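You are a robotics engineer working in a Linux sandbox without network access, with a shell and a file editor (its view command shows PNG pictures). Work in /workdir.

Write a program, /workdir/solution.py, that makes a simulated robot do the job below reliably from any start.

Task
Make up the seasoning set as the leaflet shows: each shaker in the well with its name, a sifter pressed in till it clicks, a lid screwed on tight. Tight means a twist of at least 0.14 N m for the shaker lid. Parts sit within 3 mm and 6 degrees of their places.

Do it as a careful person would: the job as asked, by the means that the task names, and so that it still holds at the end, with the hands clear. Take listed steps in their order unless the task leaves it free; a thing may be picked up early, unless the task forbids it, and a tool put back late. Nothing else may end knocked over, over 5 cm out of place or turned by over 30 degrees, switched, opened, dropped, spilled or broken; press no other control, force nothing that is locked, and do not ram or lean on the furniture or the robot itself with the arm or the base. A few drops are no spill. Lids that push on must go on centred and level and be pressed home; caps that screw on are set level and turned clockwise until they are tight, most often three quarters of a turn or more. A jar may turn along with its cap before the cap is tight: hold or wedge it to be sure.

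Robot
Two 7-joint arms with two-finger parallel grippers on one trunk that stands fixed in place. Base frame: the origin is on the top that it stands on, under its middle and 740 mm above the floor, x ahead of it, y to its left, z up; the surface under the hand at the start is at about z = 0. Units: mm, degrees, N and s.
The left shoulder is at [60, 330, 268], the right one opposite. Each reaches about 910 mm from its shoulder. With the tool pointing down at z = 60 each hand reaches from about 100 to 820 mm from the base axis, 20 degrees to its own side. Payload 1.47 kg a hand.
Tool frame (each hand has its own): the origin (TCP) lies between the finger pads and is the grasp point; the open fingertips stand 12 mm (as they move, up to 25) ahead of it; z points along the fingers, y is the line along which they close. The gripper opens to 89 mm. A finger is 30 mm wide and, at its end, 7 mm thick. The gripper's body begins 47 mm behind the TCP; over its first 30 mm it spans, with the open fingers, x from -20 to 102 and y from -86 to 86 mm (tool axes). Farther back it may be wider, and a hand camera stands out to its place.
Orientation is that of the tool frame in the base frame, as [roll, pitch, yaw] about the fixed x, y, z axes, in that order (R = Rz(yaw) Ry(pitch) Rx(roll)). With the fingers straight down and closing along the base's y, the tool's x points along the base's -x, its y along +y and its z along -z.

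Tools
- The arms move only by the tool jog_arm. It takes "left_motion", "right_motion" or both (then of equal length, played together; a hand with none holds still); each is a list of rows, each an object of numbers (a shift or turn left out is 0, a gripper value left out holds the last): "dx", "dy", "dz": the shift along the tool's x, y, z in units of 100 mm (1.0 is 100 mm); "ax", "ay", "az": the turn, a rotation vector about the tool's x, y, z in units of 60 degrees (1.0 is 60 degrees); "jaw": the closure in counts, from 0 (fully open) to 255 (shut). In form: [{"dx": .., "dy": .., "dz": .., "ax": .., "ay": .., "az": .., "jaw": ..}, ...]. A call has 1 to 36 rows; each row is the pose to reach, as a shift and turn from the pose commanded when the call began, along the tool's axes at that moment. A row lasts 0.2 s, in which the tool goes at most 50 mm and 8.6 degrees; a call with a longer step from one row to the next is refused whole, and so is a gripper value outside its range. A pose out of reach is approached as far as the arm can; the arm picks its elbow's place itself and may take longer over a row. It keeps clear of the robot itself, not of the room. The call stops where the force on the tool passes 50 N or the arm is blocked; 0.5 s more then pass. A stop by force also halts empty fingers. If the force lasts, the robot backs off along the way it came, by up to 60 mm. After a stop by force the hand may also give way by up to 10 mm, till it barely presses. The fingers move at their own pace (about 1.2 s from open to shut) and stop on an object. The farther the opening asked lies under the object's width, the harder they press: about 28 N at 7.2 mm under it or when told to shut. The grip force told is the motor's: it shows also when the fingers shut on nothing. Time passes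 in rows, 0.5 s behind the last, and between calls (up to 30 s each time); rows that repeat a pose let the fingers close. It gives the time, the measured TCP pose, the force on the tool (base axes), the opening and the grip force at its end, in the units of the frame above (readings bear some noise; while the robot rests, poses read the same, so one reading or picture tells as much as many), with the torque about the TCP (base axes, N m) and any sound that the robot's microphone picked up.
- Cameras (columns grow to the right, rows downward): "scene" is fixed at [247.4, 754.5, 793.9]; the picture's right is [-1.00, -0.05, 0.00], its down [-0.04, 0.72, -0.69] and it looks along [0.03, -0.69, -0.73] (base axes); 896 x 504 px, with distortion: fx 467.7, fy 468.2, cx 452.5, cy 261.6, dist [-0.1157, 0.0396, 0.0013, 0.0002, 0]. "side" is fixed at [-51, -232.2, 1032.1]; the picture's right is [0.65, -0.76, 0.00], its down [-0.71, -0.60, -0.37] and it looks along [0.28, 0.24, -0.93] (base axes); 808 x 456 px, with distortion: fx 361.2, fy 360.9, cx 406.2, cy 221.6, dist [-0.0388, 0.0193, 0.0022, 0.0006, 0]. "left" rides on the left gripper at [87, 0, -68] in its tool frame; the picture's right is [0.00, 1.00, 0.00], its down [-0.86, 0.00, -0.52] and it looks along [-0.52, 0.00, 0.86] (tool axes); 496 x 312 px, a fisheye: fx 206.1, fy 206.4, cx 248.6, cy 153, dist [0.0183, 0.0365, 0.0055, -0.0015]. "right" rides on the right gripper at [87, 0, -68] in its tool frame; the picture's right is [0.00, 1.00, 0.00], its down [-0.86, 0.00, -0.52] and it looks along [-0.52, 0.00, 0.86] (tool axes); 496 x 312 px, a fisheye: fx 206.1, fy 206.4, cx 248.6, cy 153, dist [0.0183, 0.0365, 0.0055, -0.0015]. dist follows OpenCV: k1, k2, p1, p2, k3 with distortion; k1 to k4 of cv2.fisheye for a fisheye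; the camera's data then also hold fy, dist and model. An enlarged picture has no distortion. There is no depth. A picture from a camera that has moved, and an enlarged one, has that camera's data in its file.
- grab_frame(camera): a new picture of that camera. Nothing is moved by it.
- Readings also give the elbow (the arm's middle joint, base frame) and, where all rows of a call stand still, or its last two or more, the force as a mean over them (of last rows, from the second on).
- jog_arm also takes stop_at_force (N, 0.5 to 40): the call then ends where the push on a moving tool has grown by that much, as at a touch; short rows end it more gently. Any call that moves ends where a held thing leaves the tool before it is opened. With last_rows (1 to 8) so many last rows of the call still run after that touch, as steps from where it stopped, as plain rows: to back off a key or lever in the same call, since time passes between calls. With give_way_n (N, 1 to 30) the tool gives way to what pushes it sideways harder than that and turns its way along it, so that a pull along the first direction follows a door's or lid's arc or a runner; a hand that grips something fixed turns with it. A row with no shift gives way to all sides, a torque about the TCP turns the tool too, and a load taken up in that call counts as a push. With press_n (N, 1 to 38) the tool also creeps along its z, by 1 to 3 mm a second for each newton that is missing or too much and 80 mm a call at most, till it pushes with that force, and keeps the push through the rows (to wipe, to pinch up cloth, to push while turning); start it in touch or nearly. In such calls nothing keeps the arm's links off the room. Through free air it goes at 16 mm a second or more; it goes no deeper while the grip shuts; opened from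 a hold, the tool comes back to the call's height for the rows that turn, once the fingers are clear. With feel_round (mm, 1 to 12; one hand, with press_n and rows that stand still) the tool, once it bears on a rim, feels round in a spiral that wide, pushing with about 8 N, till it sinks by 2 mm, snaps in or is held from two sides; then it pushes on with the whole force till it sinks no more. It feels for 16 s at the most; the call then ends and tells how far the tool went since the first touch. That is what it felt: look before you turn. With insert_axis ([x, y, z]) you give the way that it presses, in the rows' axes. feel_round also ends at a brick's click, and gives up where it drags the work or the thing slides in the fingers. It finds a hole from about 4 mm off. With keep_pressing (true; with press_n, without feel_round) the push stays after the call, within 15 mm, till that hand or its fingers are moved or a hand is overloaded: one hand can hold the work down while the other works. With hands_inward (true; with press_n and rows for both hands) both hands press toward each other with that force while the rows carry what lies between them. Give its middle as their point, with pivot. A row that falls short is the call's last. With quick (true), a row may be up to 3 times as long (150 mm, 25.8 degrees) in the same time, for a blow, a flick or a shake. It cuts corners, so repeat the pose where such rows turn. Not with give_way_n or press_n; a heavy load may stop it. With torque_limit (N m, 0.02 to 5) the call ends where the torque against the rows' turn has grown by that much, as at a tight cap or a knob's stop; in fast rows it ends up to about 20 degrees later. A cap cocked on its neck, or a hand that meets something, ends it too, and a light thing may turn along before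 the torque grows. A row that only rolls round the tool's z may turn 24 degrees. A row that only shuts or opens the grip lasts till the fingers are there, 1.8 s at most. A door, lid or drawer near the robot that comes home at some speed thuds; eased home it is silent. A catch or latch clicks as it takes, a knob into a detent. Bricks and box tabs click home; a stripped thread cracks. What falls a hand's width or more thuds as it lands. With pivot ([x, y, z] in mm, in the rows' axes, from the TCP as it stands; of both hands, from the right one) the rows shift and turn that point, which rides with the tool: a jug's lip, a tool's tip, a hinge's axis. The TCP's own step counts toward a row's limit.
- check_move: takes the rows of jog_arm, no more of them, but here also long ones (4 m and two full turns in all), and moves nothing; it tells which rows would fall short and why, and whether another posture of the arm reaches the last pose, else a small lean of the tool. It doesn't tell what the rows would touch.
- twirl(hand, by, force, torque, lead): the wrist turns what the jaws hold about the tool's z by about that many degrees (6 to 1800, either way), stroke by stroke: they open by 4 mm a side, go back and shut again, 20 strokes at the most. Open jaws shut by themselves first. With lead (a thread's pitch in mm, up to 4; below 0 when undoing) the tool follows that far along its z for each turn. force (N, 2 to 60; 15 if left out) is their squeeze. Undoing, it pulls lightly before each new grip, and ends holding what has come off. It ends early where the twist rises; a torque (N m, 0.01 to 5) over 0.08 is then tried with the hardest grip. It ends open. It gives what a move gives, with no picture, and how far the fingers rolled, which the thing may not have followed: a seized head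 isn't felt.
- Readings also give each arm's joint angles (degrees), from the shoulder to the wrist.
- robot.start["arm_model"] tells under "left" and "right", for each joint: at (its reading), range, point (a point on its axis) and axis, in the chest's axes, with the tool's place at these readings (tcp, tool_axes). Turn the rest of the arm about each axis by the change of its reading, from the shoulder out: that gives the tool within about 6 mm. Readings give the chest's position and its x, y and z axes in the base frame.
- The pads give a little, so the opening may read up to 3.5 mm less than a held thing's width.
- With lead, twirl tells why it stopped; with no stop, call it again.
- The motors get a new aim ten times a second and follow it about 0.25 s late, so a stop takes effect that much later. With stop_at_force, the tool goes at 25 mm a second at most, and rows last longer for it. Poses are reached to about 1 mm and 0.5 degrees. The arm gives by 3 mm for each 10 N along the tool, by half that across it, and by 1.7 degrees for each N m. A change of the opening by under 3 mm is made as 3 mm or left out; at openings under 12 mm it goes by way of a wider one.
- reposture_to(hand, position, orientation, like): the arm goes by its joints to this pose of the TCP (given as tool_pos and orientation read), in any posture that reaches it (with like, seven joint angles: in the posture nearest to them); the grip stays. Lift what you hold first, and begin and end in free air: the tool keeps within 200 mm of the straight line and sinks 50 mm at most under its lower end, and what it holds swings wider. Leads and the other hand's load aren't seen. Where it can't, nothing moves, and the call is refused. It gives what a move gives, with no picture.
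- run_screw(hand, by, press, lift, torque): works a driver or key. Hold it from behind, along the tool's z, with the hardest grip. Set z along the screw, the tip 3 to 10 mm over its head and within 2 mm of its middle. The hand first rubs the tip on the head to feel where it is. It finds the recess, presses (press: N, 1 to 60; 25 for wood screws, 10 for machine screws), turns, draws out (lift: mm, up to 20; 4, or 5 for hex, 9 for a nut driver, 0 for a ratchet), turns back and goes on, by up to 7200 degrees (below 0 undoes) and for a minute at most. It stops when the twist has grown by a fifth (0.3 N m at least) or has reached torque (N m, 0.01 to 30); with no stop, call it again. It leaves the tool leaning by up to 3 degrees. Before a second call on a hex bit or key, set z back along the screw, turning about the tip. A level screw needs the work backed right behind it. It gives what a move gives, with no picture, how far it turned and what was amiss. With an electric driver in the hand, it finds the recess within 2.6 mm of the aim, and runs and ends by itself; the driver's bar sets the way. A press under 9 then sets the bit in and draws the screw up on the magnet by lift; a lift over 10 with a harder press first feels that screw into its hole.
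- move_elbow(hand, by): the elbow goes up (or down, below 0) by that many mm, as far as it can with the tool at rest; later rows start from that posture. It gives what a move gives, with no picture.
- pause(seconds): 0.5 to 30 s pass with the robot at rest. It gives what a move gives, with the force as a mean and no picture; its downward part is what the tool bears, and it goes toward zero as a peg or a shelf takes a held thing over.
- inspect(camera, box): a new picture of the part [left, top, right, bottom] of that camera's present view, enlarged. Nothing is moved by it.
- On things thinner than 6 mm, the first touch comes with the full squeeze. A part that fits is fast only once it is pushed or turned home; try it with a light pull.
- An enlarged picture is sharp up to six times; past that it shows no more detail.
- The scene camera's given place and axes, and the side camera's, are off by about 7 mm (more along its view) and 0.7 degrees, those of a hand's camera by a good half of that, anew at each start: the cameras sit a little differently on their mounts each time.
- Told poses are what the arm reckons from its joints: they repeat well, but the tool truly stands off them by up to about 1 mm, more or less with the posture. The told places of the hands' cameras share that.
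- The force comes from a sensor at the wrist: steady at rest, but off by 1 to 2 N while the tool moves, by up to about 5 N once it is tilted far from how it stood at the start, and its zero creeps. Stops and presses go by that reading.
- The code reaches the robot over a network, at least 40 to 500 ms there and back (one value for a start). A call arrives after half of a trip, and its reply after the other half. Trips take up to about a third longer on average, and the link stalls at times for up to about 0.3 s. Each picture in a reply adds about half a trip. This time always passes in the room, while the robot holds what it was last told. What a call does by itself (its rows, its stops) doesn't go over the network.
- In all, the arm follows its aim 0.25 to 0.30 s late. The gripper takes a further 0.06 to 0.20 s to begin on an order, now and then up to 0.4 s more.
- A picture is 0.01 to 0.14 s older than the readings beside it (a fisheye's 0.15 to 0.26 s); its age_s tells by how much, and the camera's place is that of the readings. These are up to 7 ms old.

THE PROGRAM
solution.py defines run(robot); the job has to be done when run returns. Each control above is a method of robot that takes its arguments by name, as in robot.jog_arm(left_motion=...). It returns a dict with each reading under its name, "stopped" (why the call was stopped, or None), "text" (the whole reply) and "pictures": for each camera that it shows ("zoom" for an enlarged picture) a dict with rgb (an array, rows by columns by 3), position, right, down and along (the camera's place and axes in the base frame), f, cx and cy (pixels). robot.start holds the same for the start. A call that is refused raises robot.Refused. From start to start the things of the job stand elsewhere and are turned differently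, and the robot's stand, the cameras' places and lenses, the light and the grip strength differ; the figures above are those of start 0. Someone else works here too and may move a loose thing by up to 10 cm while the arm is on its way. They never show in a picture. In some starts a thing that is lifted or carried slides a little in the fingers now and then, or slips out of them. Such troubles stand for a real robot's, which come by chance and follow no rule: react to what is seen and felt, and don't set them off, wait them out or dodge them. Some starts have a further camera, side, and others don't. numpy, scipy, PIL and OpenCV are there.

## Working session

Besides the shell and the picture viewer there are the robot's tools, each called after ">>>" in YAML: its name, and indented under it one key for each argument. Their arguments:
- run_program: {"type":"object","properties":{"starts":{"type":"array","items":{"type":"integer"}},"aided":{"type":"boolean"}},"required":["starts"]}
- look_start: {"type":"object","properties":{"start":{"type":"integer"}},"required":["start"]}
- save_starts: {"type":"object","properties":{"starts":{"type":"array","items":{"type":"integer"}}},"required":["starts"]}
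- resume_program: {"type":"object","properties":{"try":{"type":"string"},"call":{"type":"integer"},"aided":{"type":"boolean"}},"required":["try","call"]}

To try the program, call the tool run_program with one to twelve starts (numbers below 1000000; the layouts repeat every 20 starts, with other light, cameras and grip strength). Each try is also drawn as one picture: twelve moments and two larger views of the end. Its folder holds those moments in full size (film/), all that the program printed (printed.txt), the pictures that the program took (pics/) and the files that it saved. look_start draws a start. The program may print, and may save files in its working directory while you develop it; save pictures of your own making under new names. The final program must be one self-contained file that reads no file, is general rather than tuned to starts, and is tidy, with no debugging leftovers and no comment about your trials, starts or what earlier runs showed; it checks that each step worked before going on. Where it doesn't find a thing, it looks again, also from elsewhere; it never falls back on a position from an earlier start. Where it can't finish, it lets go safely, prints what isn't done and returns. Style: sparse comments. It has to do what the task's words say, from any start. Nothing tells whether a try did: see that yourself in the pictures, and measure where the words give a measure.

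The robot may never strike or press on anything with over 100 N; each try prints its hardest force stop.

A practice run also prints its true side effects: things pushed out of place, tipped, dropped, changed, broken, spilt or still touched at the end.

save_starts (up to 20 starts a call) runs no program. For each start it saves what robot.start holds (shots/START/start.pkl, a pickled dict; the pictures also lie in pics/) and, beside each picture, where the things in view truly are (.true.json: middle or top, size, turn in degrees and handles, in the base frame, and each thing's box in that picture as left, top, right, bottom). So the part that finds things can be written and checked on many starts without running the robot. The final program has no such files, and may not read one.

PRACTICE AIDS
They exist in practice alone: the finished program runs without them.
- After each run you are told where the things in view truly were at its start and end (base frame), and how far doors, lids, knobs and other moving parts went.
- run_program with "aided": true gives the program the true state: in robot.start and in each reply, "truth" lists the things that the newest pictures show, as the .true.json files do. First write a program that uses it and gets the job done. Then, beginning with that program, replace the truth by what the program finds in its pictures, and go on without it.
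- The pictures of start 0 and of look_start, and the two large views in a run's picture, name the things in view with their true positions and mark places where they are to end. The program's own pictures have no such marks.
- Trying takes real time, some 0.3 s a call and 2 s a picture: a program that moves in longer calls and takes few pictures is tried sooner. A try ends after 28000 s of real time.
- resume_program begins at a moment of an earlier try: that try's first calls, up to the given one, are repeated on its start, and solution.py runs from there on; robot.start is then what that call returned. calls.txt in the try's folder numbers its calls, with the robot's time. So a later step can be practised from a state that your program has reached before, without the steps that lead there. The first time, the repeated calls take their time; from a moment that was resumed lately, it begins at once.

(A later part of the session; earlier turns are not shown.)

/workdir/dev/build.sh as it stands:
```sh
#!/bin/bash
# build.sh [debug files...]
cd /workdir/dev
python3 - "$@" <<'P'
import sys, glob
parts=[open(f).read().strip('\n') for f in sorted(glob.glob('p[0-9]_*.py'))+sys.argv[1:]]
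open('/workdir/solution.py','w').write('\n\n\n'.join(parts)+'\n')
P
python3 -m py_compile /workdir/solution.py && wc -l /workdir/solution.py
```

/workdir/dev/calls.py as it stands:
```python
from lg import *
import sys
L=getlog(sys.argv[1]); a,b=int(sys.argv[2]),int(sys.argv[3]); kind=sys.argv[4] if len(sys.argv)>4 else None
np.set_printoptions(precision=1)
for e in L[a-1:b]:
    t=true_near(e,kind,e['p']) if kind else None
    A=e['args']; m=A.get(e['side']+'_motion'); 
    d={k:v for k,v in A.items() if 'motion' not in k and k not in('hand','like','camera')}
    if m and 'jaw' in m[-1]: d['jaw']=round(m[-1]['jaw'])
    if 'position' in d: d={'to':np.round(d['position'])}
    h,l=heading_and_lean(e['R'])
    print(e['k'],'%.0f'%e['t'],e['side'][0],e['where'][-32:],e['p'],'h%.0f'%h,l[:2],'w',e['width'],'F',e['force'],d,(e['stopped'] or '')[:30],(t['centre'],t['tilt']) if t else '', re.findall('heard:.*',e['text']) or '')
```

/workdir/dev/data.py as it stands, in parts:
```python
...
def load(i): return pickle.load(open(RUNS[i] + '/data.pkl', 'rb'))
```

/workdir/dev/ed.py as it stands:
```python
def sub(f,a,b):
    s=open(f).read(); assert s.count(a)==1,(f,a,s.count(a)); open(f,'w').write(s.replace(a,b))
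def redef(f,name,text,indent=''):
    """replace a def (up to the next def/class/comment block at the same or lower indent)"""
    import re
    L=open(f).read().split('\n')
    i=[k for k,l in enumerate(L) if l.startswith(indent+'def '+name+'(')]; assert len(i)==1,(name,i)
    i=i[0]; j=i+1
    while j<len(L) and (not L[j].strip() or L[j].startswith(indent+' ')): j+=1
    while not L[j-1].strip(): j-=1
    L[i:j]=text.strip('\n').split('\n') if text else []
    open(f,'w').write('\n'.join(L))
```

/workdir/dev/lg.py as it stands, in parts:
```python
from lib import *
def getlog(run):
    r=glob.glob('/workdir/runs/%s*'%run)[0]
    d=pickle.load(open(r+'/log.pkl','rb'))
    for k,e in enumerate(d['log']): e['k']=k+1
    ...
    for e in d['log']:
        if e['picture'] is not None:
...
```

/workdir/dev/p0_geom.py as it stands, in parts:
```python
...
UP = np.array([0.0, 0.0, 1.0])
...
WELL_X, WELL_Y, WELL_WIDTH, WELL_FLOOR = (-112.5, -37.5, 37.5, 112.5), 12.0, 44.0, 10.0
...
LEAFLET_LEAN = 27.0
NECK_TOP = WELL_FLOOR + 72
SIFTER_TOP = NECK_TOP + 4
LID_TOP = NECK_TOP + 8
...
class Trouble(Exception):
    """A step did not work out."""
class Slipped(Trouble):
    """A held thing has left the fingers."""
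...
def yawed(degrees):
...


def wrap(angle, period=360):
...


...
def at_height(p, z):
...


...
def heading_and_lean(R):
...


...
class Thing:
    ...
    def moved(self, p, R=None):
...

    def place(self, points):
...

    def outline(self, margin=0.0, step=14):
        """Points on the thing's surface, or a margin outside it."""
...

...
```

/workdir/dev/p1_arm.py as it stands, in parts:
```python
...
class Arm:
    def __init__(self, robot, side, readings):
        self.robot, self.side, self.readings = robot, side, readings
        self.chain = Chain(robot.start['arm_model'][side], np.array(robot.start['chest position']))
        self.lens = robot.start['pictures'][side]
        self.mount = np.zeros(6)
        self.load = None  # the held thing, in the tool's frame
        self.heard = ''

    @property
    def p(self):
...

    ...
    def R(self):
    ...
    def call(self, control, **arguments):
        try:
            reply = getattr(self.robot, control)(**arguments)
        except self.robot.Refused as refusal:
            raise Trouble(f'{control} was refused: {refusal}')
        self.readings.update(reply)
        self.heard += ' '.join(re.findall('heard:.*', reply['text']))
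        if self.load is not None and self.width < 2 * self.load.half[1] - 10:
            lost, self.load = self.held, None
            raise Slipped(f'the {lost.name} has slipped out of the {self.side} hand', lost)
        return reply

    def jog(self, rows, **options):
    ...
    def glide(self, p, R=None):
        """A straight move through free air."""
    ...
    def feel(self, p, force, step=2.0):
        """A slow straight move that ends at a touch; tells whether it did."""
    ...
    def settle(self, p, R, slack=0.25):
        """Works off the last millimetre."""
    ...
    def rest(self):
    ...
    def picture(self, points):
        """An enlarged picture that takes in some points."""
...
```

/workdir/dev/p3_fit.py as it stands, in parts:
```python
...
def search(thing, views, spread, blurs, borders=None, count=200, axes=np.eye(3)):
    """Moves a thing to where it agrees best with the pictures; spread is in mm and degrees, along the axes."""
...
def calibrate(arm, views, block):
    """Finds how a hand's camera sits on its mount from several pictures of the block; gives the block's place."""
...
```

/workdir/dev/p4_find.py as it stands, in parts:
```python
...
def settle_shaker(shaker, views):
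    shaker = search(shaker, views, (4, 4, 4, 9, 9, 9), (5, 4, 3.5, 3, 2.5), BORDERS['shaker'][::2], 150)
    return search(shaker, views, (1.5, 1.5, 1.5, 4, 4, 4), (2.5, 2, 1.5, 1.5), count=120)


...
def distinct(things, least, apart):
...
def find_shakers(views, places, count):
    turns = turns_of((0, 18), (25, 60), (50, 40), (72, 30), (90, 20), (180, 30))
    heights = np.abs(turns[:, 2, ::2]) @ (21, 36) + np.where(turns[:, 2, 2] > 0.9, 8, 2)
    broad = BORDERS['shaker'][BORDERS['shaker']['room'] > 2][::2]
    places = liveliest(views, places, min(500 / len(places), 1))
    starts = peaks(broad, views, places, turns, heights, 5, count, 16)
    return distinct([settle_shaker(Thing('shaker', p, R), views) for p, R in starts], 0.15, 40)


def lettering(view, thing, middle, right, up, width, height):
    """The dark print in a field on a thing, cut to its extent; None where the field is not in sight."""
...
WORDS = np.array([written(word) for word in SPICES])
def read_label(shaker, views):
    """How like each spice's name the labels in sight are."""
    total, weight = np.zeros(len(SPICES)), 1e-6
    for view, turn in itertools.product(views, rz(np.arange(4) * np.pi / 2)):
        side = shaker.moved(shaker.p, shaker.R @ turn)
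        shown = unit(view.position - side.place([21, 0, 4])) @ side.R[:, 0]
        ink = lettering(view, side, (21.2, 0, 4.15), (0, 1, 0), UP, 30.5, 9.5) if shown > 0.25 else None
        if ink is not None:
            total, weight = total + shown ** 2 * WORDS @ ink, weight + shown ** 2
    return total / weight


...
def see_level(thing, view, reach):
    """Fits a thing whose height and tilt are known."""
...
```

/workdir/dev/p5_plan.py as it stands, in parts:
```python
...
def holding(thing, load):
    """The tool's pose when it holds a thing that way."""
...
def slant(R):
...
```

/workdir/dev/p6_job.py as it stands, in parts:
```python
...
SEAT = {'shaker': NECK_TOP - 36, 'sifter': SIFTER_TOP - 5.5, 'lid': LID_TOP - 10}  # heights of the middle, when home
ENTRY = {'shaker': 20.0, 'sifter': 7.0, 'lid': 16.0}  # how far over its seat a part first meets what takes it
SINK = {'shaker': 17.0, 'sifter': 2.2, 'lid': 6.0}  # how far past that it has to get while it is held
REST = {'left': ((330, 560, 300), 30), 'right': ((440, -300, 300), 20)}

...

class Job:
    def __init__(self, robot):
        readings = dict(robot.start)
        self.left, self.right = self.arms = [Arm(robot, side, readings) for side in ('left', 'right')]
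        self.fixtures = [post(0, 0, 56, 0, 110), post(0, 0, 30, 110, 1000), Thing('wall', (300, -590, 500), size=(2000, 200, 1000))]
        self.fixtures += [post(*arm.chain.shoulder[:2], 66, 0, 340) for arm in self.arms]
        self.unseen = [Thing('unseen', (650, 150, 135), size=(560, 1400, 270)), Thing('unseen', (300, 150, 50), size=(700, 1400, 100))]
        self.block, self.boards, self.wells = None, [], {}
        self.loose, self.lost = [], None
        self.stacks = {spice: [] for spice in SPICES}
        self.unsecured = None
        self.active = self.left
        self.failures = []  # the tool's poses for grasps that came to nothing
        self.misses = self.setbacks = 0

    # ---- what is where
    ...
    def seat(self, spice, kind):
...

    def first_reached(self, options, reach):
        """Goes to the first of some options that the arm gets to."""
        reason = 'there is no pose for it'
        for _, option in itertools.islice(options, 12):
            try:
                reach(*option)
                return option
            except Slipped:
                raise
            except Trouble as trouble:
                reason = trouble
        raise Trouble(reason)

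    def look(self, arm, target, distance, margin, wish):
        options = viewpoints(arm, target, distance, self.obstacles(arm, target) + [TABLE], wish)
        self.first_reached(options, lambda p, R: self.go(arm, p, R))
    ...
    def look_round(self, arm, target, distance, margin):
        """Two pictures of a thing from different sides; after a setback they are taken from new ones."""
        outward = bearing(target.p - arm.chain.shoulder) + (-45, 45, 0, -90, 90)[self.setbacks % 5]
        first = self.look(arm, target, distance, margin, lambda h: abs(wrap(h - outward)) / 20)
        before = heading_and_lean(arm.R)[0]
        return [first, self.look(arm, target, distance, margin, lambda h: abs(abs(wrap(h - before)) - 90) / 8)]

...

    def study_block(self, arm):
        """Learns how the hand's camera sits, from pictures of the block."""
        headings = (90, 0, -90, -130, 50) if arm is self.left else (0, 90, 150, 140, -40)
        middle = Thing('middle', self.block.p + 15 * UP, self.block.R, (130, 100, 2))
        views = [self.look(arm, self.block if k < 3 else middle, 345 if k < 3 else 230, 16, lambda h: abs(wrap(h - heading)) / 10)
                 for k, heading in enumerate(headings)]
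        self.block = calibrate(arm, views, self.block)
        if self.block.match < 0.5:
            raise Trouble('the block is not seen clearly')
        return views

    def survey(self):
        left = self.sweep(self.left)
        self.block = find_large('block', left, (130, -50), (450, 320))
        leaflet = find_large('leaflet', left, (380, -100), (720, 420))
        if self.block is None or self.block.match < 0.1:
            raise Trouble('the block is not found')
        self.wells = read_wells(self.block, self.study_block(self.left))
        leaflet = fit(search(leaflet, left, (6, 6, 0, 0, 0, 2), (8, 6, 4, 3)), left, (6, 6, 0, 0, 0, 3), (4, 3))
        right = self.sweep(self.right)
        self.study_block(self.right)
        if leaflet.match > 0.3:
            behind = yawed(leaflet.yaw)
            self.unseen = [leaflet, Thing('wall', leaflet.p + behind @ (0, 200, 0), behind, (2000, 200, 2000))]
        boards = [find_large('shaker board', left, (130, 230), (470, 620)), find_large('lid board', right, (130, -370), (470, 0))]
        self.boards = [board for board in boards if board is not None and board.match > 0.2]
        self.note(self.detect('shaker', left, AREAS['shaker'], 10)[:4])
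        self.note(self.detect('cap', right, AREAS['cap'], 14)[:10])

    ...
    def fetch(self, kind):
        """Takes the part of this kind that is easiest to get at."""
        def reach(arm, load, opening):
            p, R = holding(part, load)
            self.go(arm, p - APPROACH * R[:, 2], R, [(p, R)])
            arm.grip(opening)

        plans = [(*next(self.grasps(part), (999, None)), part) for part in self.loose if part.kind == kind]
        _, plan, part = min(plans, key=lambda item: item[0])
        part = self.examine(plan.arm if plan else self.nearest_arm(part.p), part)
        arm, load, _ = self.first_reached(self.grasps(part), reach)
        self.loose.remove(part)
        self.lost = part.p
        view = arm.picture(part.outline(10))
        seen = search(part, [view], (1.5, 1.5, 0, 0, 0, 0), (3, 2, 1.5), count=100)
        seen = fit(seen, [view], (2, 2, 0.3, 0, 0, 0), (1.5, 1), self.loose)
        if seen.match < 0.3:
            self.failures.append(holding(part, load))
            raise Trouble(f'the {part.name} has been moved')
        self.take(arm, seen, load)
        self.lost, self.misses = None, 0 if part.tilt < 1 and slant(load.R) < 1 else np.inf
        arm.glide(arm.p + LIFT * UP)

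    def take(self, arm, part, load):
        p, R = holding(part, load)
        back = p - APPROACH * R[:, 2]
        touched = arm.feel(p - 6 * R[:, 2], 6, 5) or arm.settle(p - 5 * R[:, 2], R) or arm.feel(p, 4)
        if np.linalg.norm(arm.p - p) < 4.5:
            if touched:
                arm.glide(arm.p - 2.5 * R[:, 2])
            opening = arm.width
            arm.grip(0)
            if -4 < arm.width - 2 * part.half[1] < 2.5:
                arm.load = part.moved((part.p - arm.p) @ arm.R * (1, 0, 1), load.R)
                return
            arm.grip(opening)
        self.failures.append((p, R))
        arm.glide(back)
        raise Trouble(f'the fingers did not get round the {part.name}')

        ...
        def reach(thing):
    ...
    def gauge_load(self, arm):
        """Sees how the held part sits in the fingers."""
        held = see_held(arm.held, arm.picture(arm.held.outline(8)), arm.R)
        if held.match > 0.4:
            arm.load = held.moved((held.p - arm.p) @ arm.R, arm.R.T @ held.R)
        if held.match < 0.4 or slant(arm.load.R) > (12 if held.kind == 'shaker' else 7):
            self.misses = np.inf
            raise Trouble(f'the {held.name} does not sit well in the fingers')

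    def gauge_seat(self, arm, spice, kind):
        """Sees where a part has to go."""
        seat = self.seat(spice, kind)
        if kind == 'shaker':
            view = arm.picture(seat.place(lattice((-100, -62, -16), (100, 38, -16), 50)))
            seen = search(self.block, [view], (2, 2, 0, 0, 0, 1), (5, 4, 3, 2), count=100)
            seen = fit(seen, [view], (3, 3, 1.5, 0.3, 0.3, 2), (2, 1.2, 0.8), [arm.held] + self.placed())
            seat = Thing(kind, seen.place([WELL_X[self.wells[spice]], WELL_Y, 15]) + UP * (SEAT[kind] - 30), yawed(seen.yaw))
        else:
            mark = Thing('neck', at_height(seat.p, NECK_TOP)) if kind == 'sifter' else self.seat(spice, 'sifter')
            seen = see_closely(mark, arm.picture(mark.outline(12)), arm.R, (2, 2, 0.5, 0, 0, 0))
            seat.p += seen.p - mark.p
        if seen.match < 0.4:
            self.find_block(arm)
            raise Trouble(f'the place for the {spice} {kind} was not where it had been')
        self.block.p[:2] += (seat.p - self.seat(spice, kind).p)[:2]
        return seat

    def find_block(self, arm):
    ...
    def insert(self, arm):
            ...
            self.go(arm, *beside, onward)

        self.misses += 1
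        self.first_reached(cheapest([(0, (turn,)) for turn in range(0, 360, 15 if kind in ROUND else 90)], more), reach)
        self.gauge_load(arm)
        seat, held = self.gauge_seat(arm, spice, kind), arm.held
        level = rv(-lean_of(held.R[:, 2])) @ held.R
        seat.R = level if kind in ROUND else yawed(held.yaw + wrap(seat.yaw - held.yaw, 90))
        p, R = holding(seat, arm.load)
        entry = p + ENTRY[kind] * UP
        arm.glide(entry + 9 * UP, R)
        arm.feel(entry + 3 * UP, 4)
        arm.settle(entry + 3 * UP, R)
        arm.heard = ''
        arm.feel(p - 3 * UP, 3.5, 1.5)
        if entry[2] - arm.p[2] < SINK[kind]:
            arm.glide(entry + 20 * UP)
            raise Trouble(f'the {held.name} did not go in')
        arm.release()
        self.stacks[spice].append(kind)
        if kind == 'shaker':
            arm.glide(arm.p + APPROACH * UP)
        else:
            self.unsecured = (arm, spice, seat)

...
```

```bash
cd /workdir/dev && cat > e1.py <<'E'
from ed import *
f='p4_find.py'
sub(f,"""    return distinct([settle_shaker(Thing('shaker', p, R), views) for p, R in starts], 0.15, 40)
""","""    return distinct([settle_shaker(Thing('shaker', p, R), views) for p, R in starts], 0.55, 40)
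""")
sub(f,"""    return search(shaker, views, (1.5, 1.5, 1.5, 4, 4, 4), (2.5, 2, 1.5, 1.5), count=120)
""","""    shaker = search(shaker, views, (1.5, 1.5, 1.5, 4, 4, 4), (2.5, 2, 1.5, 1.5), count=120)
    shaker = fit(shaker, views, (2, 2, 2, 4, 4, 4))
    shaker.score += shaker.match
    return shaker
""")
sub(f,"""        ink = lettering(view, side, (21.2, 0, 4.15), (0, 1, 0), UP, 30.5, 9.5) if shown > 0.25 else None
        if ink is not None:
            total, weight = total + shown ** 2 * WORDS @ ink, weight + shown ** 2
""","""        inks = [lettering(view, side, (21.2, y, 4.15 + z), (0, 1, 0), UP, 30.5, 9.5)
                for y in (0, -1, 1) for z in (0, -1, 1, -2, 2) if shown > 0.25]
        readings = [WORDS @ ink for ink in inks if ink is not None]
        if readings:
            total, weight = total + shown ** 2 * max(readings, key=max), weight + shown ** 2
""")
f='p6_job.py'
redef(f,'first_reached','''
    def first_reached(self, options, reach):
        """Goes to the first of some options that the arm gets to; neighbours are alike, so ever more are left out."""
        reason = 'there is no pose for it'
        for k, (_, option) in zip(range(56), options):
            try:
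                if k in (0, 1, 2, 3, 5, 8, 13, 21, 34, 55):
                    reach(*option)
                    return option
            except Slipped:
                raise
            except Trouble as trouble:
                reason = trouble
        raise Trouble(reason)
''','    ')
redef(f,'study_block','''
    def study_block(self, arm):
        """Learns how the hand's camera sits, from pictures of the block."""
        views = [self.look(arm, self.block, 345, 16, toward(heading))
                 for heading in ((90, 0, -90) if arm is self.left else (0, 90, 150))]
        heading = -110 if arm is self.left else 110
        for x in (-85, 85):
            end = Thing('end', self.block.place([x, 0, 15]), self.block.R, (130, 100, 2))
            views.append(self.look(arm, end, 235, 16, toward(heading)))
            heading = heading_and_lean(arm.R)[0]
        self.block = calibrate(arm, views, self.block)
        if self.block.match < 0.5:
            raise Trouble('the block is not seen clearly')
        return views
''','    ')
sub(f,"""        first = self.look(arm, target, distance, margin, lambda h: abs(wrap(h - outward)) / 20)
""","""        first = self.look(arm, target, distance, margin, toward(outward, 20))
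""")
sub(f,"""class Job:
""","""def toward(wanted, latitude=8):
    return lambda heading: abs(wrap(heading - wanted)) / latitude


class Job:
""")
sub(f,"if leaflet.match > 0.3:","if leaflet.match > 0.2:")
sub(f,"arm.settle(p - 5 * R[:, 2], R) or","arm.settle(p - 5 * R[:, 2], R, 0.8) or")
sub(f,"seen = see_closely(mark, arm.picture(mark.outline(12)), arm.R, (2, 2, 0.5, 0, 0, 0))","seen = see_level(mark, arm.picture(mark.outline(12)), 8)")
sub(f,"""SINK = {'shaker': 17.0, 'sifter': 2.2, 'lid': 6.0}  # how far past that it has to get while it is held
""","""PROUD = {'shaker': 3.5, 'sifter': 4.0, 'lid': 10.0}  # how far over its seat it may stand when it is let go
""")
sub(f,"""        p, R = holding(seat, arm.load)
        entry = p + ENTRY[kind] * UP
""","""        p, R = holding(seat, arm.load)
        p += 1.2 * yawed(137 * self.setbacks)[:, 0] * (self.misses > 2)
        entry = p + ENTRY[kind] * UP
""")
sub(f,"""        if entry[2] - arm.p[2] < SINK[kind]:
            arm.glide""","""        if arm.p[2] - p[2] > (2.5 if kind == 'sifter' else PROUD[kind]):
            arm.jog([{}] * 6, press_n=6)
            if kind == 'shaker' and PROUD[kind] < arm.p[2] - p[2] < ENTRY[kind] - 5:
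                arm.feel(at_height(arm.p, p[2] - 3), 3.5, 1.5)
        if arm.p[2] - p[2] > PROUD[kind]:
            arm.glide""")
sub(f,"""        self.block.p[:2] += (seat.p - self.seat(spice, kind).p)[:2]
        return seat
""","""        seat.p[2] = SEAT[kind]
        if kind == 'shaker':
            self.block = self.block.moved(at_height(seen.p, self.block.p[2]), yawed(seen.yaw))
        return seat
""")
f='p1_arm.py'
sub(f,"""        if self.load is not None and self.width < 2 * self.load.half[1] - 10:
            lost, self.load = self.held, None
            raise Slipped(f'the {lost.name} has slipped out of the {self.side} hand', lost)
""","""        if self.load is not None and self.width < 2 * self.load.half[1] - 14:
            lost, self.load = self.held, None
            raise Slipped(f'the {lost.name} has slipped out of the {self.side} hand', lost)
""")
E
python3 e1.py && grep -n "def insert" -A62 p6_job.py | tail -32; grep -n "left the tool\|slipped\|slid" ../runs/01[23]*/printed.txt | cut -c1-330
```

```text
333-        arm.glide(entry + 9 * UP, R)
334-        arm.feel(entry + 3 * UP, 4)
335-        arm.settle(entry + 3 * UP, R)
336-        arm.heard = ''
337-        arm.feel(p - 3 * UP, 3.5, 1.5)
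338-        if arm.p[2] - p[2] > (2.5 if kind == 'sifter' else PROUD[kind]):
339-            arm.jog([{}] * 6, press_n=6)
340-            if kind == 'shaker' and PROUD[kind] < arm.p[2] - p[2] < ENTRY[kind] - 5:
341-                arm.feel(at_height(arm.p, p[2] - 3), 3.5, 1.5)
342-        if arm.p[2] - p[2] > PROUD[kind]:
343-            arm.glide(entry + 20 * UP)
344-            raise Trouble(f'the {held.name} did not go in')
345-        arm.release()
346-        self.stacks[spice].append(kind)
347-        if kind == 'shaker':
348-            arm.glide(arm.p + APPROACH * UP)
349-        else:
350-            self.unsecured = (arm, spice, seat)
351-
352-    def press_sifter(self, arm, spice, seat):
353-        top = seat.p + UP * (seat.half[2] + tip_reach(0))
354-        R = facing(heading_and_lean(arm.R)[0])
355-        arm.glide(top + 14 * UP, R)
356-        arm.grip(0)
357-        arm.settle(top + 8 * UP, R)
358-        arm.feel(top - 2 * UP, 4, 1.5)
359-        for force in (18, 26, 34):
360-            if not re.search('snap|click', arm.heard):
361-                arm.jog([{}] * 5, press_n=force)
362-        clicked = re.search('snap|click', arm.heard)
363-        arm.glide(top + 30 * UP, R)
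364-        arm.grip(54)
../runs/012_start3/printed.txt:30:   !! fetch/glide jog_arm the paprika has slipped out of the left hand
../runs/012_start3/printed.txt:31:the paprika has slipped out of the left hand
../runs/013_start13/printed.txt:33:   #221 fetch/glide jog_arm [307.1 477.2 112.5] w 34.0 stopped in row 4 (left hand): the held thing left the tool; the commanded pose is now the measured one []
../runs/013_start13/printed.txt:34:stopped in row 4 (left hand): the held thing left the tool; the commanded pose is now the measured one
../runs/013_start13/printed.txt:39:   !! fetch/glide jog_arm the paprika has slipped out of the left hand
../runs/013_start13/printed.txt:40:the paprika has slipped out of the left hand
../runs/013_start13/printed.txt:117:   !! insert/go/travel reposture_to the lid has slipped out of the right hand
../runs/013_start13/printed.txt:118:the lid has slipped out of the right hand
../runs/013_start3/printed.txt:35:   !! fetch/glide jog_arm the pepper has slipped out of the left hand
../runs/013_start3/printed.txt:36:the pepper has slipped out of the left hand
```

```bash
cd /workdir/dev && python3 calls.py 013_start13 214 262 shaker | cut -c1-230; sed -n 108,135p ../runs/013_start13/printed.txt | cut -c1-250; tail -30 ../runs/013_start13/printed.txt | cut -c1-200
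```

```text
214 269 l fetch/go/travel/rest [307.4 477.4 132.1] h31 [0.1 0.1] w 52.5 F [-0.5, 0.1, 0.0] {'seconds': 0.5}  ([307.0, 476.0, 46.0], 0) 
215 270 l fetch/grip [307.4 477.4 132.1] h31 [0.1 0.1] w 62.4 F [-0.4, -0.1, -0.1] {'jaw': 77}  ([307.0, 476.0, 46.0], 0) 
216 270 l fetch/picture/zoom [307.4 477.4 132.1] h31 [0.1 0.1] w 62.4 F [-0.4, -0.1, -0.1] {'box': [197, 96, 300, 211]}  ([307.0, 476.0, 46.0], 0) 
217 274 l fetch/take/_fl/feel [307.3 477.4  73.3] h31 [0.1 0.1] w 62.4 F [-0.6, 0.0, -0.1] {'stop_at_force': 6}  ([307.0, 476.0, 46.0], 0) 
218 274 l fetch/take/settle [307.2 477.2  72.2] h31 [0.1 0.1] w 62.4 F [-0.7, -0.1, 0.0] {}  ([307.0, 476.0, 46.0], 0) 
219 275 l fetch/take/_fl/feel [307.7 477.3  67.6] h31 [0.1 0.1] w 62.4 F [-0.5, -0.2, -0.2] {'stop_at_force': 4}  ([307.0, 476.0, 46.0], 0) 
220 278 l fetch/take/grip [307.9 477.5  67.7] h30 [0.1 0.1] w 41.9 F [-0.7, -0.1, 0.1] {'jaw': 255}  ([307.0, 477.0, 46.0], 0) 
221 279 l fetch/glide [307.1 477.2 112.5] h30 [0.1 0.1] w 34.0 F [-0.9, -0.1, -1.8] {} stopped in row 4 (left hand):  ([305.0, 476.0, 55.0], 0) 
222 281 l insert/go/travel [345.7 386.3 112.8] h-41 [-0.2  0.1] w 34.0 F [-0.2, -0.2, -1.3] {'to': array([345., 386., 113.])}  ([344.0, 387.0, 55.0], 0) 
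223 283 l insert/go/travel [350.9 286.1 113.1] h-112 [0.2 0. ] w 34.0 F [-0.6, -0.3, -1.3] {'to': array([351., 286., 113.])}  ([351.0, 288.0, 55.0], 0) 
224 284 l insert/go/travel [322.6 188.9 112.9] h177 [-0.1 -0.2] w 34.0 F [0.3, 0.4, -0.8] {'to': array([322., 189., 113.])}  ([327.0, 188.0, 55.0], 6) 
225 285 l insert/go/travel/rest [322.5 189.1 112.8] h177 [-0.2 -0.1] w 34.0 F [0.3, -0.3, -0.9] {'seconds': 0.5}  ([327.0, 189.0, 55.0], 6) 
226 285 l insert/gauge_load/picture/zoom [322.5 189.1 112.8] h177 [-0.2 -0.1] w 34.0 F [0.3, -0.3, -0.9] {'box': [169, 125, 327, 288]}  ([327.0, 189.0, 55.0], 6) 
227 287 l put_down/go/travel [353.7 107.7 108.2] h-167 [-0.2  0.1] w 34.0 F [-0.7, 0.2, -1.5] {'to': array([354., 108., 108.])}  ([358.0, 109.0, 50.0], 6) 
228 289 l put_down/go/travel [364.4  14.8 102.4] h-150 [0.2 0.1] w 34.0 F [-0.9, 0.0, -1.6] {'to': array([365.,  15., 103.])}  ([369.0, 18.0, 45.0], 6) 
229 290 l put_down/go/travel/rest [364.3  14.8 102.9] h-150 [0.2 0.1] w 34.0 F [-0.6, 0.0, -1.4] {'seconds': 0.5}  ([369.0, 18.0, 45.0], 6) 
230 291 l put_down/_fl/feel [364.9  14.7  95.4] h-150 [0.2 0.1] w 34.0 F [-0.6, 0.5, -0.2] {'stop_at_force': 4} stopped in row 4 (left hand):  ([369.0, 17.0, 38.0], 5) 
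231 292 l put_down/release/grip [364.9  14.6  95.4] h-150 [0.2 0.1] w 45.2 F [-0.5, 0.0, -0.3] {'jaw': 126}  ([370.0, 19.0, 36.0], 0) 
232 294 l put_down/glide [364.1  15.  160.2] h-150 [ 0.  -0.1] w 45.2 F [-0.8, -0.1, -0.4] {}  ([370.0, 19.0, 36.0], 0) 
233 296 l xamine/look_round/look/go/travel [373.6   6.6 155.4] h-97 [0.1 0.2] w 45.2 F [-0.7, -0.1, -0.4] {'to': array([373.,   6., 156.])}  ([370.0, 19.0, 36.0], 0) 
234 298 l xamine/look_round/look/go/travel [382.5  -1.9 151.7] h-45 [-0.1  0.3] w 45.2 F [-0.7, 0.1, -0.2] {'to': array([383.,  -2., 152.])}  ([370.0, 19.0, 36.0], 0) 
235 299 l e/look_round/look/go/travel/rest [382.5  -2.  152.1] h-45 [-0.1  0.3] w 45.2 F [-0.4, 0.3, -0.3] {'seconds': 0.5}  ([370.0, 19.0, 36.0], 0) 
236 299 l ine/look_round/look/picture/zoom [382.5  -2.  152.1] h-45 [-0.1  0.3] w 45.2 F [-0.4, 0.3, -0.3] {'box': [193, 92, 314, 225]}  ([370.0, 19.0, 36.0], 0) 
237 300 l xamine/look_round/look/go/travel [382.9  -2.2 175.3] h-45 [-0.1  0.3] w 45.2 F [-0.4, 0.3, -0.2] {'to': array([382.,  -2., 175.])}  ([370.0, 19.0, 36.0], 0) 
238 303 l xamine/look_round/look/go/travel [382.6  32.5 174.7] h45 [-0.1  0.1] w 45.2 F [-0.6, 0.2, -0.2] {'to': array([383.,  32., 175.])}  ([370.0, 19.0, 36.0], 0) 
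239 304 l xamine/look_round/look/go/travel [383.1  32.4 152.1] h45 [-0. -0.] w 45.2 F [-0.4, -0.1, -0.1] {'to': array([383.,  32., 152.])}  ([370.0, 19.0, 36.0], 0) 
240 305 l e/look_round/look/go/travel/rest [383.   32.3 152.3] h45 [-0. -0.] w 45.2 F [-0.4, 0.0, -0.4] {'seconds': 0.5}  ([370.0, 19.0, 36.0], 0) 
241 305 l ine/look_round/look/picture/zoom [383.   32.3 152.3] h45 [-0. -0.] w 45.2 F [-0.4, 0.0, -0.4] {'box': [194, 92, 313, 226]}  ([370.0, 19.0, 36.0], 0) 
242 308 l fetch/go/travel [377.2  25.6 136.8] h-52 [ 0.1 -0. ] w 45.2 F [-0.5, 0.1, -0.2] {'to': array([377.,  26., 137.])}  ([370.0, 19.0, 36.0], 0) 
243 311 l fetch/go/travel [370.8  19.1 122.1] h-149 [ 0.1 -0.1] w 45.2 F [-0.5, -0.2, -0.3] {'to': array([371.,  19., 122.])}  ([370.0, 19.0, 36.0], 0) 
244 312 l fetch/go/travel/rest [370.8  19.3 122.2] h-149 [ 0.1 -0.1] w 45.2 F [-0.4, -0.2, -0.2] {'seconds': 0.5}  ([370.0, 19.0, 36.0], 0) 
245 313 l fetch/grip [370.8  19.3 122.1] h-149 [ 0.1 -0.1] w 62.4 F [-0.8, 0.0, -0.3] {'jaw': 77}  ([370.0, 19.0, 36.0], 0) 
246 313 l fetch/picture/zoom [370.8  19.3 122.1] h-149 [ 0.1 -0.1] w 62.4 F [-0.8, 0.0, -0.3] {'box': [196, 96, 299, 211]}  ([370.0, 19.0, 36.0], 0) 
247 316 l fetch/take/_fl/feel [371.   19.6  63.3] h-149 [ 0.1 -0.1] w 62.4 F [-0.5, 0.1, 0.0] {'stop_at_force': 6}  ([370.0, 19.0, 36.0], 0) 
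248 317 l fetch/take/settle [370.6  18.6  63.4] h-149 [ 0.1 -0.1] w 62.4 F [-0.8, 0.1, -0.1] {}  ([370.0, 19.0, 36.0], 0) 
249 318 l fetch/take/settle [371.2  19.7  62.3] h-150 [ 0.1 -0.1] w 62.4 F [-0.7, 0.0, -0.2] {}  ([370.0, 19.0, 36.0], 0) 
250 318 l fetch/take/settle [371.2  19.6  62.4] h-150 [ 0.1 -0.1] w 62.4 F [-0.6, -0.2, -0.3] {}  ([370.0, 19.0, 36.0], 0) 
251 319 l fetch/take/settle [370.4  19.6  62.2] h-149 [-0.3  0.2] w 62.4 F [-0.7, 0.0, -0.1] {}  ([370.0, 19.0, 36.0], 0) 
252 320 l fetch/take/settle [370.7  18.8  63.5] h-149 [ 0.1 -0.1] w 62.4 F [-0.7, 0.2, -0.3] {}  ([370.0, 19.0, 36.0], 0) 
253 321 l fetch/take/settle [371.1  18.8  62.2] h-149 [ 0.1 -0.1] w 62.4 F [-0.7, 0.0, -0.1] {}  ([370.0, 19.0, 36.0], 0) 
254 322 l fetch/take/settle [370.5  20.6  61.9] h-149 [0.2 0.1] w 62.4 F [-0.6, 0.3, -0.1] {}  ([370.0, 19.0, 36.0], 0) 
255 322 l fetch/take/settle [370.1  19.6  62.1] h-149 [0.2 0.1] w 62.4 F [-0.5, 0.1, -0.2] {}  ([370.0, 19.0, 36.0], 0) 
256 324 l fetch/take/_fl/feel [371.4  19.1  57.5] h-149 [0.2 0.1] w 62.4 F [-0.4, 0.0, -0.1] {'stop_at_force': 4}  ([370.0, 19.0, 36.0], 0) 
257 326 l fetch/take/grip [371.3  18.9  57.7] h-149 [-0.2  0.3] w 41.9 F [-0.6, 0.0, -0.1] {'jaw': 255}  ([371.0, 19.0, 36.0], 0) 
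258 327 l fetch/glide [371.2  19.3 103.5] h-149 [-0.3  0.1] w 24.4 F [-0.5, -0.2, -0.2] {} stopped in row 4 (left hand):  ([362.0, 20.0, 36.0], 0) 
259 329 l seek/look_round/look/go/travel [342.6 -12.  168.9] h-142 [-0.4  0.1] w 0.0 F [-0.5, 0.3, -0.4] {'to': array([343., -12., 169.])}  ([362.0, 20.0, 36.0], 0) 
260 330 l seek/look_round/look/go/travel [312.  -40.3 234.4] h-135 [-0.  -0.1] w 0.0 F [-0.6, -0.2, -0.4] {'to': array([312., -40., 234.])}  ([264.0, 42.0, 46.0], 0) 
261 331 l k/look_round/look/go/travel/rest [312.1 -40.3 234.4] h-135 [ 0.1 -0.1] w 0.0 F [-0.7, 0.0, -0.4] {'seconds': 0.5}  ([264.0, 42.0, 46.0], 0) 
262 331 l eek/look_round/look/picture/zoom [312.1 -40.3 234.4] h-135 [ 0.1 -0.1] w 0.0 F [-0.7, 0.0, -0.4] {'box': [134, 23, 363, 235]}  ([264.0, 42.0, 46.0], 0) 
#848 t1074 cpu0.4 put_down: sifter [199.8 -90.3  15.5] tilt 0.0 yaw -30.0 s0.00 m0.00 slant 20
#856 t1083 cpu0.3 examine: left sifter [199.7 -89.4  15.6] tilt 0.0 yaw 29.6 s0.96 m0.96 | truth sifter d=[ 0.7  0.6 -0.4] tilt 0 yaw -151.0
#866 t1096 cpu0.0 take: left p [200.1 -89.5  39.2] head 44 slant 0 w 32.3 load [-0.1 -0.  23.3] lean [0. 0.]
#873 t1107 cpu0.3 gauge_load: load [-0.4  0.8 22.9] lean [-0.1  0.1] | truth sifter d=[0.4 0.9 0.6] tilt 0 yaw -18.0
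#874 t1107 cpu0.2 gauge_seat: pepper [264.3  42.9  80.9] head 177
   felt down to [264.5  43.   84. ] short of goal [ 0.3 -0.1  6.1] F [-0.2, -0.6, -1.0]  | truth sifter d=[0.5 1.  1. ] tilt 0 yaw -18.0
   #886 press_sifter jog_arm [265.2  41.4 110.5] w 0.0  ['heard: snap']
#902 t1143 cpu0.4 examine: right lid [ 362.6 -214.9   19.9] tilt 0.0 yaw 9.3 s0.87 m0.96 | truth shaker lid d=[ 0.6 -0.9 -0.1] tilt 0 yaw 100.0
#917 t1160 cpu0.0 take: right p [ 363.4 -214.6   38.9] head 69 slant 0 w 41.9 load [-0.9 -0.  19. ] lean [0. 0.]
   !! insert/go/travel reposture_to the lid has slipped out of the right hand
the lid has slipped out of the right hand
#935 t1186 cpu1.1 seek: lid [397.1 131.6 104.5]
  lid [378.6 -80.8  20.4] tilt 2.1 yaw 0.6 s0.79 m0.79
  lid [422.6  74.8  25.7] tilt 48.5 yaw -118.9 s0.34 m0.34
#947 t1205 cpu0.3 examine: right lid [378.7 -81.1  20. ] tilt 0.0 yaw 7.9 s0.85 m0.97 | truth shaker lid d=[ 0.7 -1.1 -0. ] tilt 0 yaw 80.0
#957 t1221 cpu0.0 take: right p [378.6 -80.1  38.3] head 128 slant 0 w 40.9 load [-0.9 -0.  18.3] lean [0. 0.]
#963 t1230 cpu0.5 gauge_load: load [ 0.6 -1.4 15.9] lean [-0.   3.1] | truth shaker lid d=[ 0.8 -1.9  2.2] tilt 0 yaw 159.0
#964 t1230 cpu0.2 gauge_seat: garlic [287.3 269.4  85.5] head -153
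   felt down to [287.4 270.   93.9] short of goal [ 0.2  0.6 11.4] F [0.3, 0.2, 0.0]  | truth shaker lid d=[ 1.4 -1.   2.9] tilt 4 yaw 159.0
   #977 screw_lid twirl [287.7 270.8 109.6] w 0.0 the jaws are shut, and hold nothing ['fingers rolled: 0.0', 'strokes: 0']
   #978 screw_lid twirl [287.7 270.9 109.7] w 0.0 the jaws are shut, and hold nothing ['fingers rolled: 0.0', 'strokes: 0']
the garlic lid did not come tight
#999 t1279 cpu1.0 examine: left lid [ 271.8 -253.7   19.5] tilt 0.0 yaw 0.6 s0.96 m0.97 | truth shaker lid d=[ 0.8  0.3 -0.5] tilt 0 yaw 161.0
the left arm finds no way to [ 272. -254.  103.]
#1005 t1290 cpu1.0 examine: left lid [ 271.9 -253.6   19.6] tilt 0.0 yaw 1.7 s0.97 m0.96 | truth shaker lid d=[ 0.9  0.4 -0.4] tilt 0 yaw 161.0
#1013 t1301 cpu0.0 take: left p [ 271.7 -253.1   39. ] head 62 slant 0 w 41.2 load [-0.1  0.  19.3] lean [0. 0.]
the left arm finds no way to [261. 239. 140.]
the left arm finds no way to [261. 239. 140.]
   !! fetch/go/travel reposture_to reposture_to was refused: it found no way there; nothing moved
   !! fetch/go/travel reposture_to reposture_to was refused: it found no way there; nothing moved
   !! fetch/go/travel reposture_to reposture_to was refused: it found no way there; nothing moved
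   !! fetch/go/travel reposture_to reposture_to was refused: it found no way there; nothing moved
   !! fetch/go/travel reposture_to reposture_to was refused: it found no way there; nothing moved
   !! fetch/go/travel reposture_to reposture_to was refused: it found no way there; nothing moved
   !! fetch/go/travel reposture_to reposture_to was refused: it found no way there; nothing moved
   !! fetch/go/travel reposture_to reposture_to was refused: it found no way there; nothing moved
   !! fetch/go/travel reposture_to reposture_to was refused: it found no way there; nothing moved
   !! fetch/go/travel reposture_to reposture_to was refused: it found no way there; nothing moved
   !! fetch/go/travel reposture_to reposture_to was refused: it found no way there; nothing moved
   !! fetch/go/travel reposture_to reposture_to was refused: it found no way there; nothing moved
reposture_to was refused: it found no way there; nothing moved
#2223 t3084 cpu0.5 examine: right lid [ 169.5 -242.    19.8] tilt 0.0 yaw -1.0 s0.90 m0.90 | truth shaker lid d=[ 0.5 -1.  -0.2] tilt 0 yaw -156.0
   !! fetch/go/travel reposture_to reposture_to was refused: it found no way there; nothing moved
   !! fetch/go/travel reposture_to reposture_to was refused: it found no way there; nothing moved
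   !! fetch/go/travel reposture_to reposture_to was refused: it found no way there; nothing moved
   !! fetch/go/travel reposture_to reposture_to was refused: it found no way there; nothing moved
   !! fetch/go/travel reposture_to reposture_to was refused: it found no way there; nothing moved
   !! fetch/go/travel reposture_to reposture_to was refused: it found no way there; nothing moved
   !! fetch/go/travel reposture_to reposture_to was refused: it found no way there; nothing moved
   !! fetch/go/travel reposture_to reposture_to was refused: it found no way there; nothing moved
   !! fetch/go/travel reposture_to reposture_to was refused: it found no way there; nothing moved
   !! fetch/go/travel reposture_to reposture_to was refused: it found no way there; nothing moved
   !! fetch/go/travel reposture_to reposture_to was refused: it found no way there; nothing moved
   !! fetch/go/travel reposture_to reposture_to was refused: it found no way there; nothing moved
reposture_to was refused: it found no way there; nothing moved
not done: the basil lid
not done: the pepper lid
calls 2256 pictures 232 real 1541 cpu 232
```

```bash
cd /workdir/dev && cat > e1.py <<'E'
from ed import *
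f='p1_arm.py'
sub(f,"""        if self.load is not None and self.width < 2 * self.load.half[1] - 14:
            lost, self.load = self.held, None
            raise Slipped(f'the {lost.name} has slipped out of the {self.side} hand', lost)
        return reply
""","""        if self.load is None:
            return reply
        if 'left the tool' in (reply['stopped'] or ''):
            self.rest()
        if self.width < 2 * self.load.half[1] - 14:
            lost, self.load = self.held, None
            raise Slipped(f'the {lost.name} has slipped out of the {self.side} hand', lost)
        if self.load.kind == 'shaker' and self.width < NECK_WIDTH + 4 and self.faults < np.inf:
            self.load.p -= 32 * self.load.R[:, 2]
            self.faults = np.inf
            raise Trouble(f'the {self.load.name} hangs by its neck')
        return reply
""")
sub(f,"""        self.load = None  # the held thing, in the tool's frame
""","""        self.load = None  # the held thing, in the tool's frame
        self.faults = 0  # tries that have failed with this grip; infinite if it is of no use
""")
sub('p0_geom.py',"NECK_TOP = WELL_FLOOR + 72\n","NECK_WIDTH, NECK_TOP = 34.0, WELL_FLOOR + 72\n")
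f='p6_job.py'
sub(f,"        self.misses = self.setbacks = 0\n","        self.setbacks = 0\n")
sub(f,"""        self.lost, self.misses = None, 0 if part.tilt < 1 and slant(load.R) < 1 else np.inf
        arm.glide(arm.p + LIFT * UP)
""","""        self.lost, arm.faults = None, 0 if slant(load.R) < 1 else 9
        arm.glide(arm.p + LIFT * UP)
""")
s=open(f).read().replace('self.misses = np.inf','arm.faults = 9').replace('self.misses','arm.faults'); open(f,'w').write(s)
E
python3 e1.py && ./build.sh dbg.py
```

```text
1535 /workdir/solution.py
```

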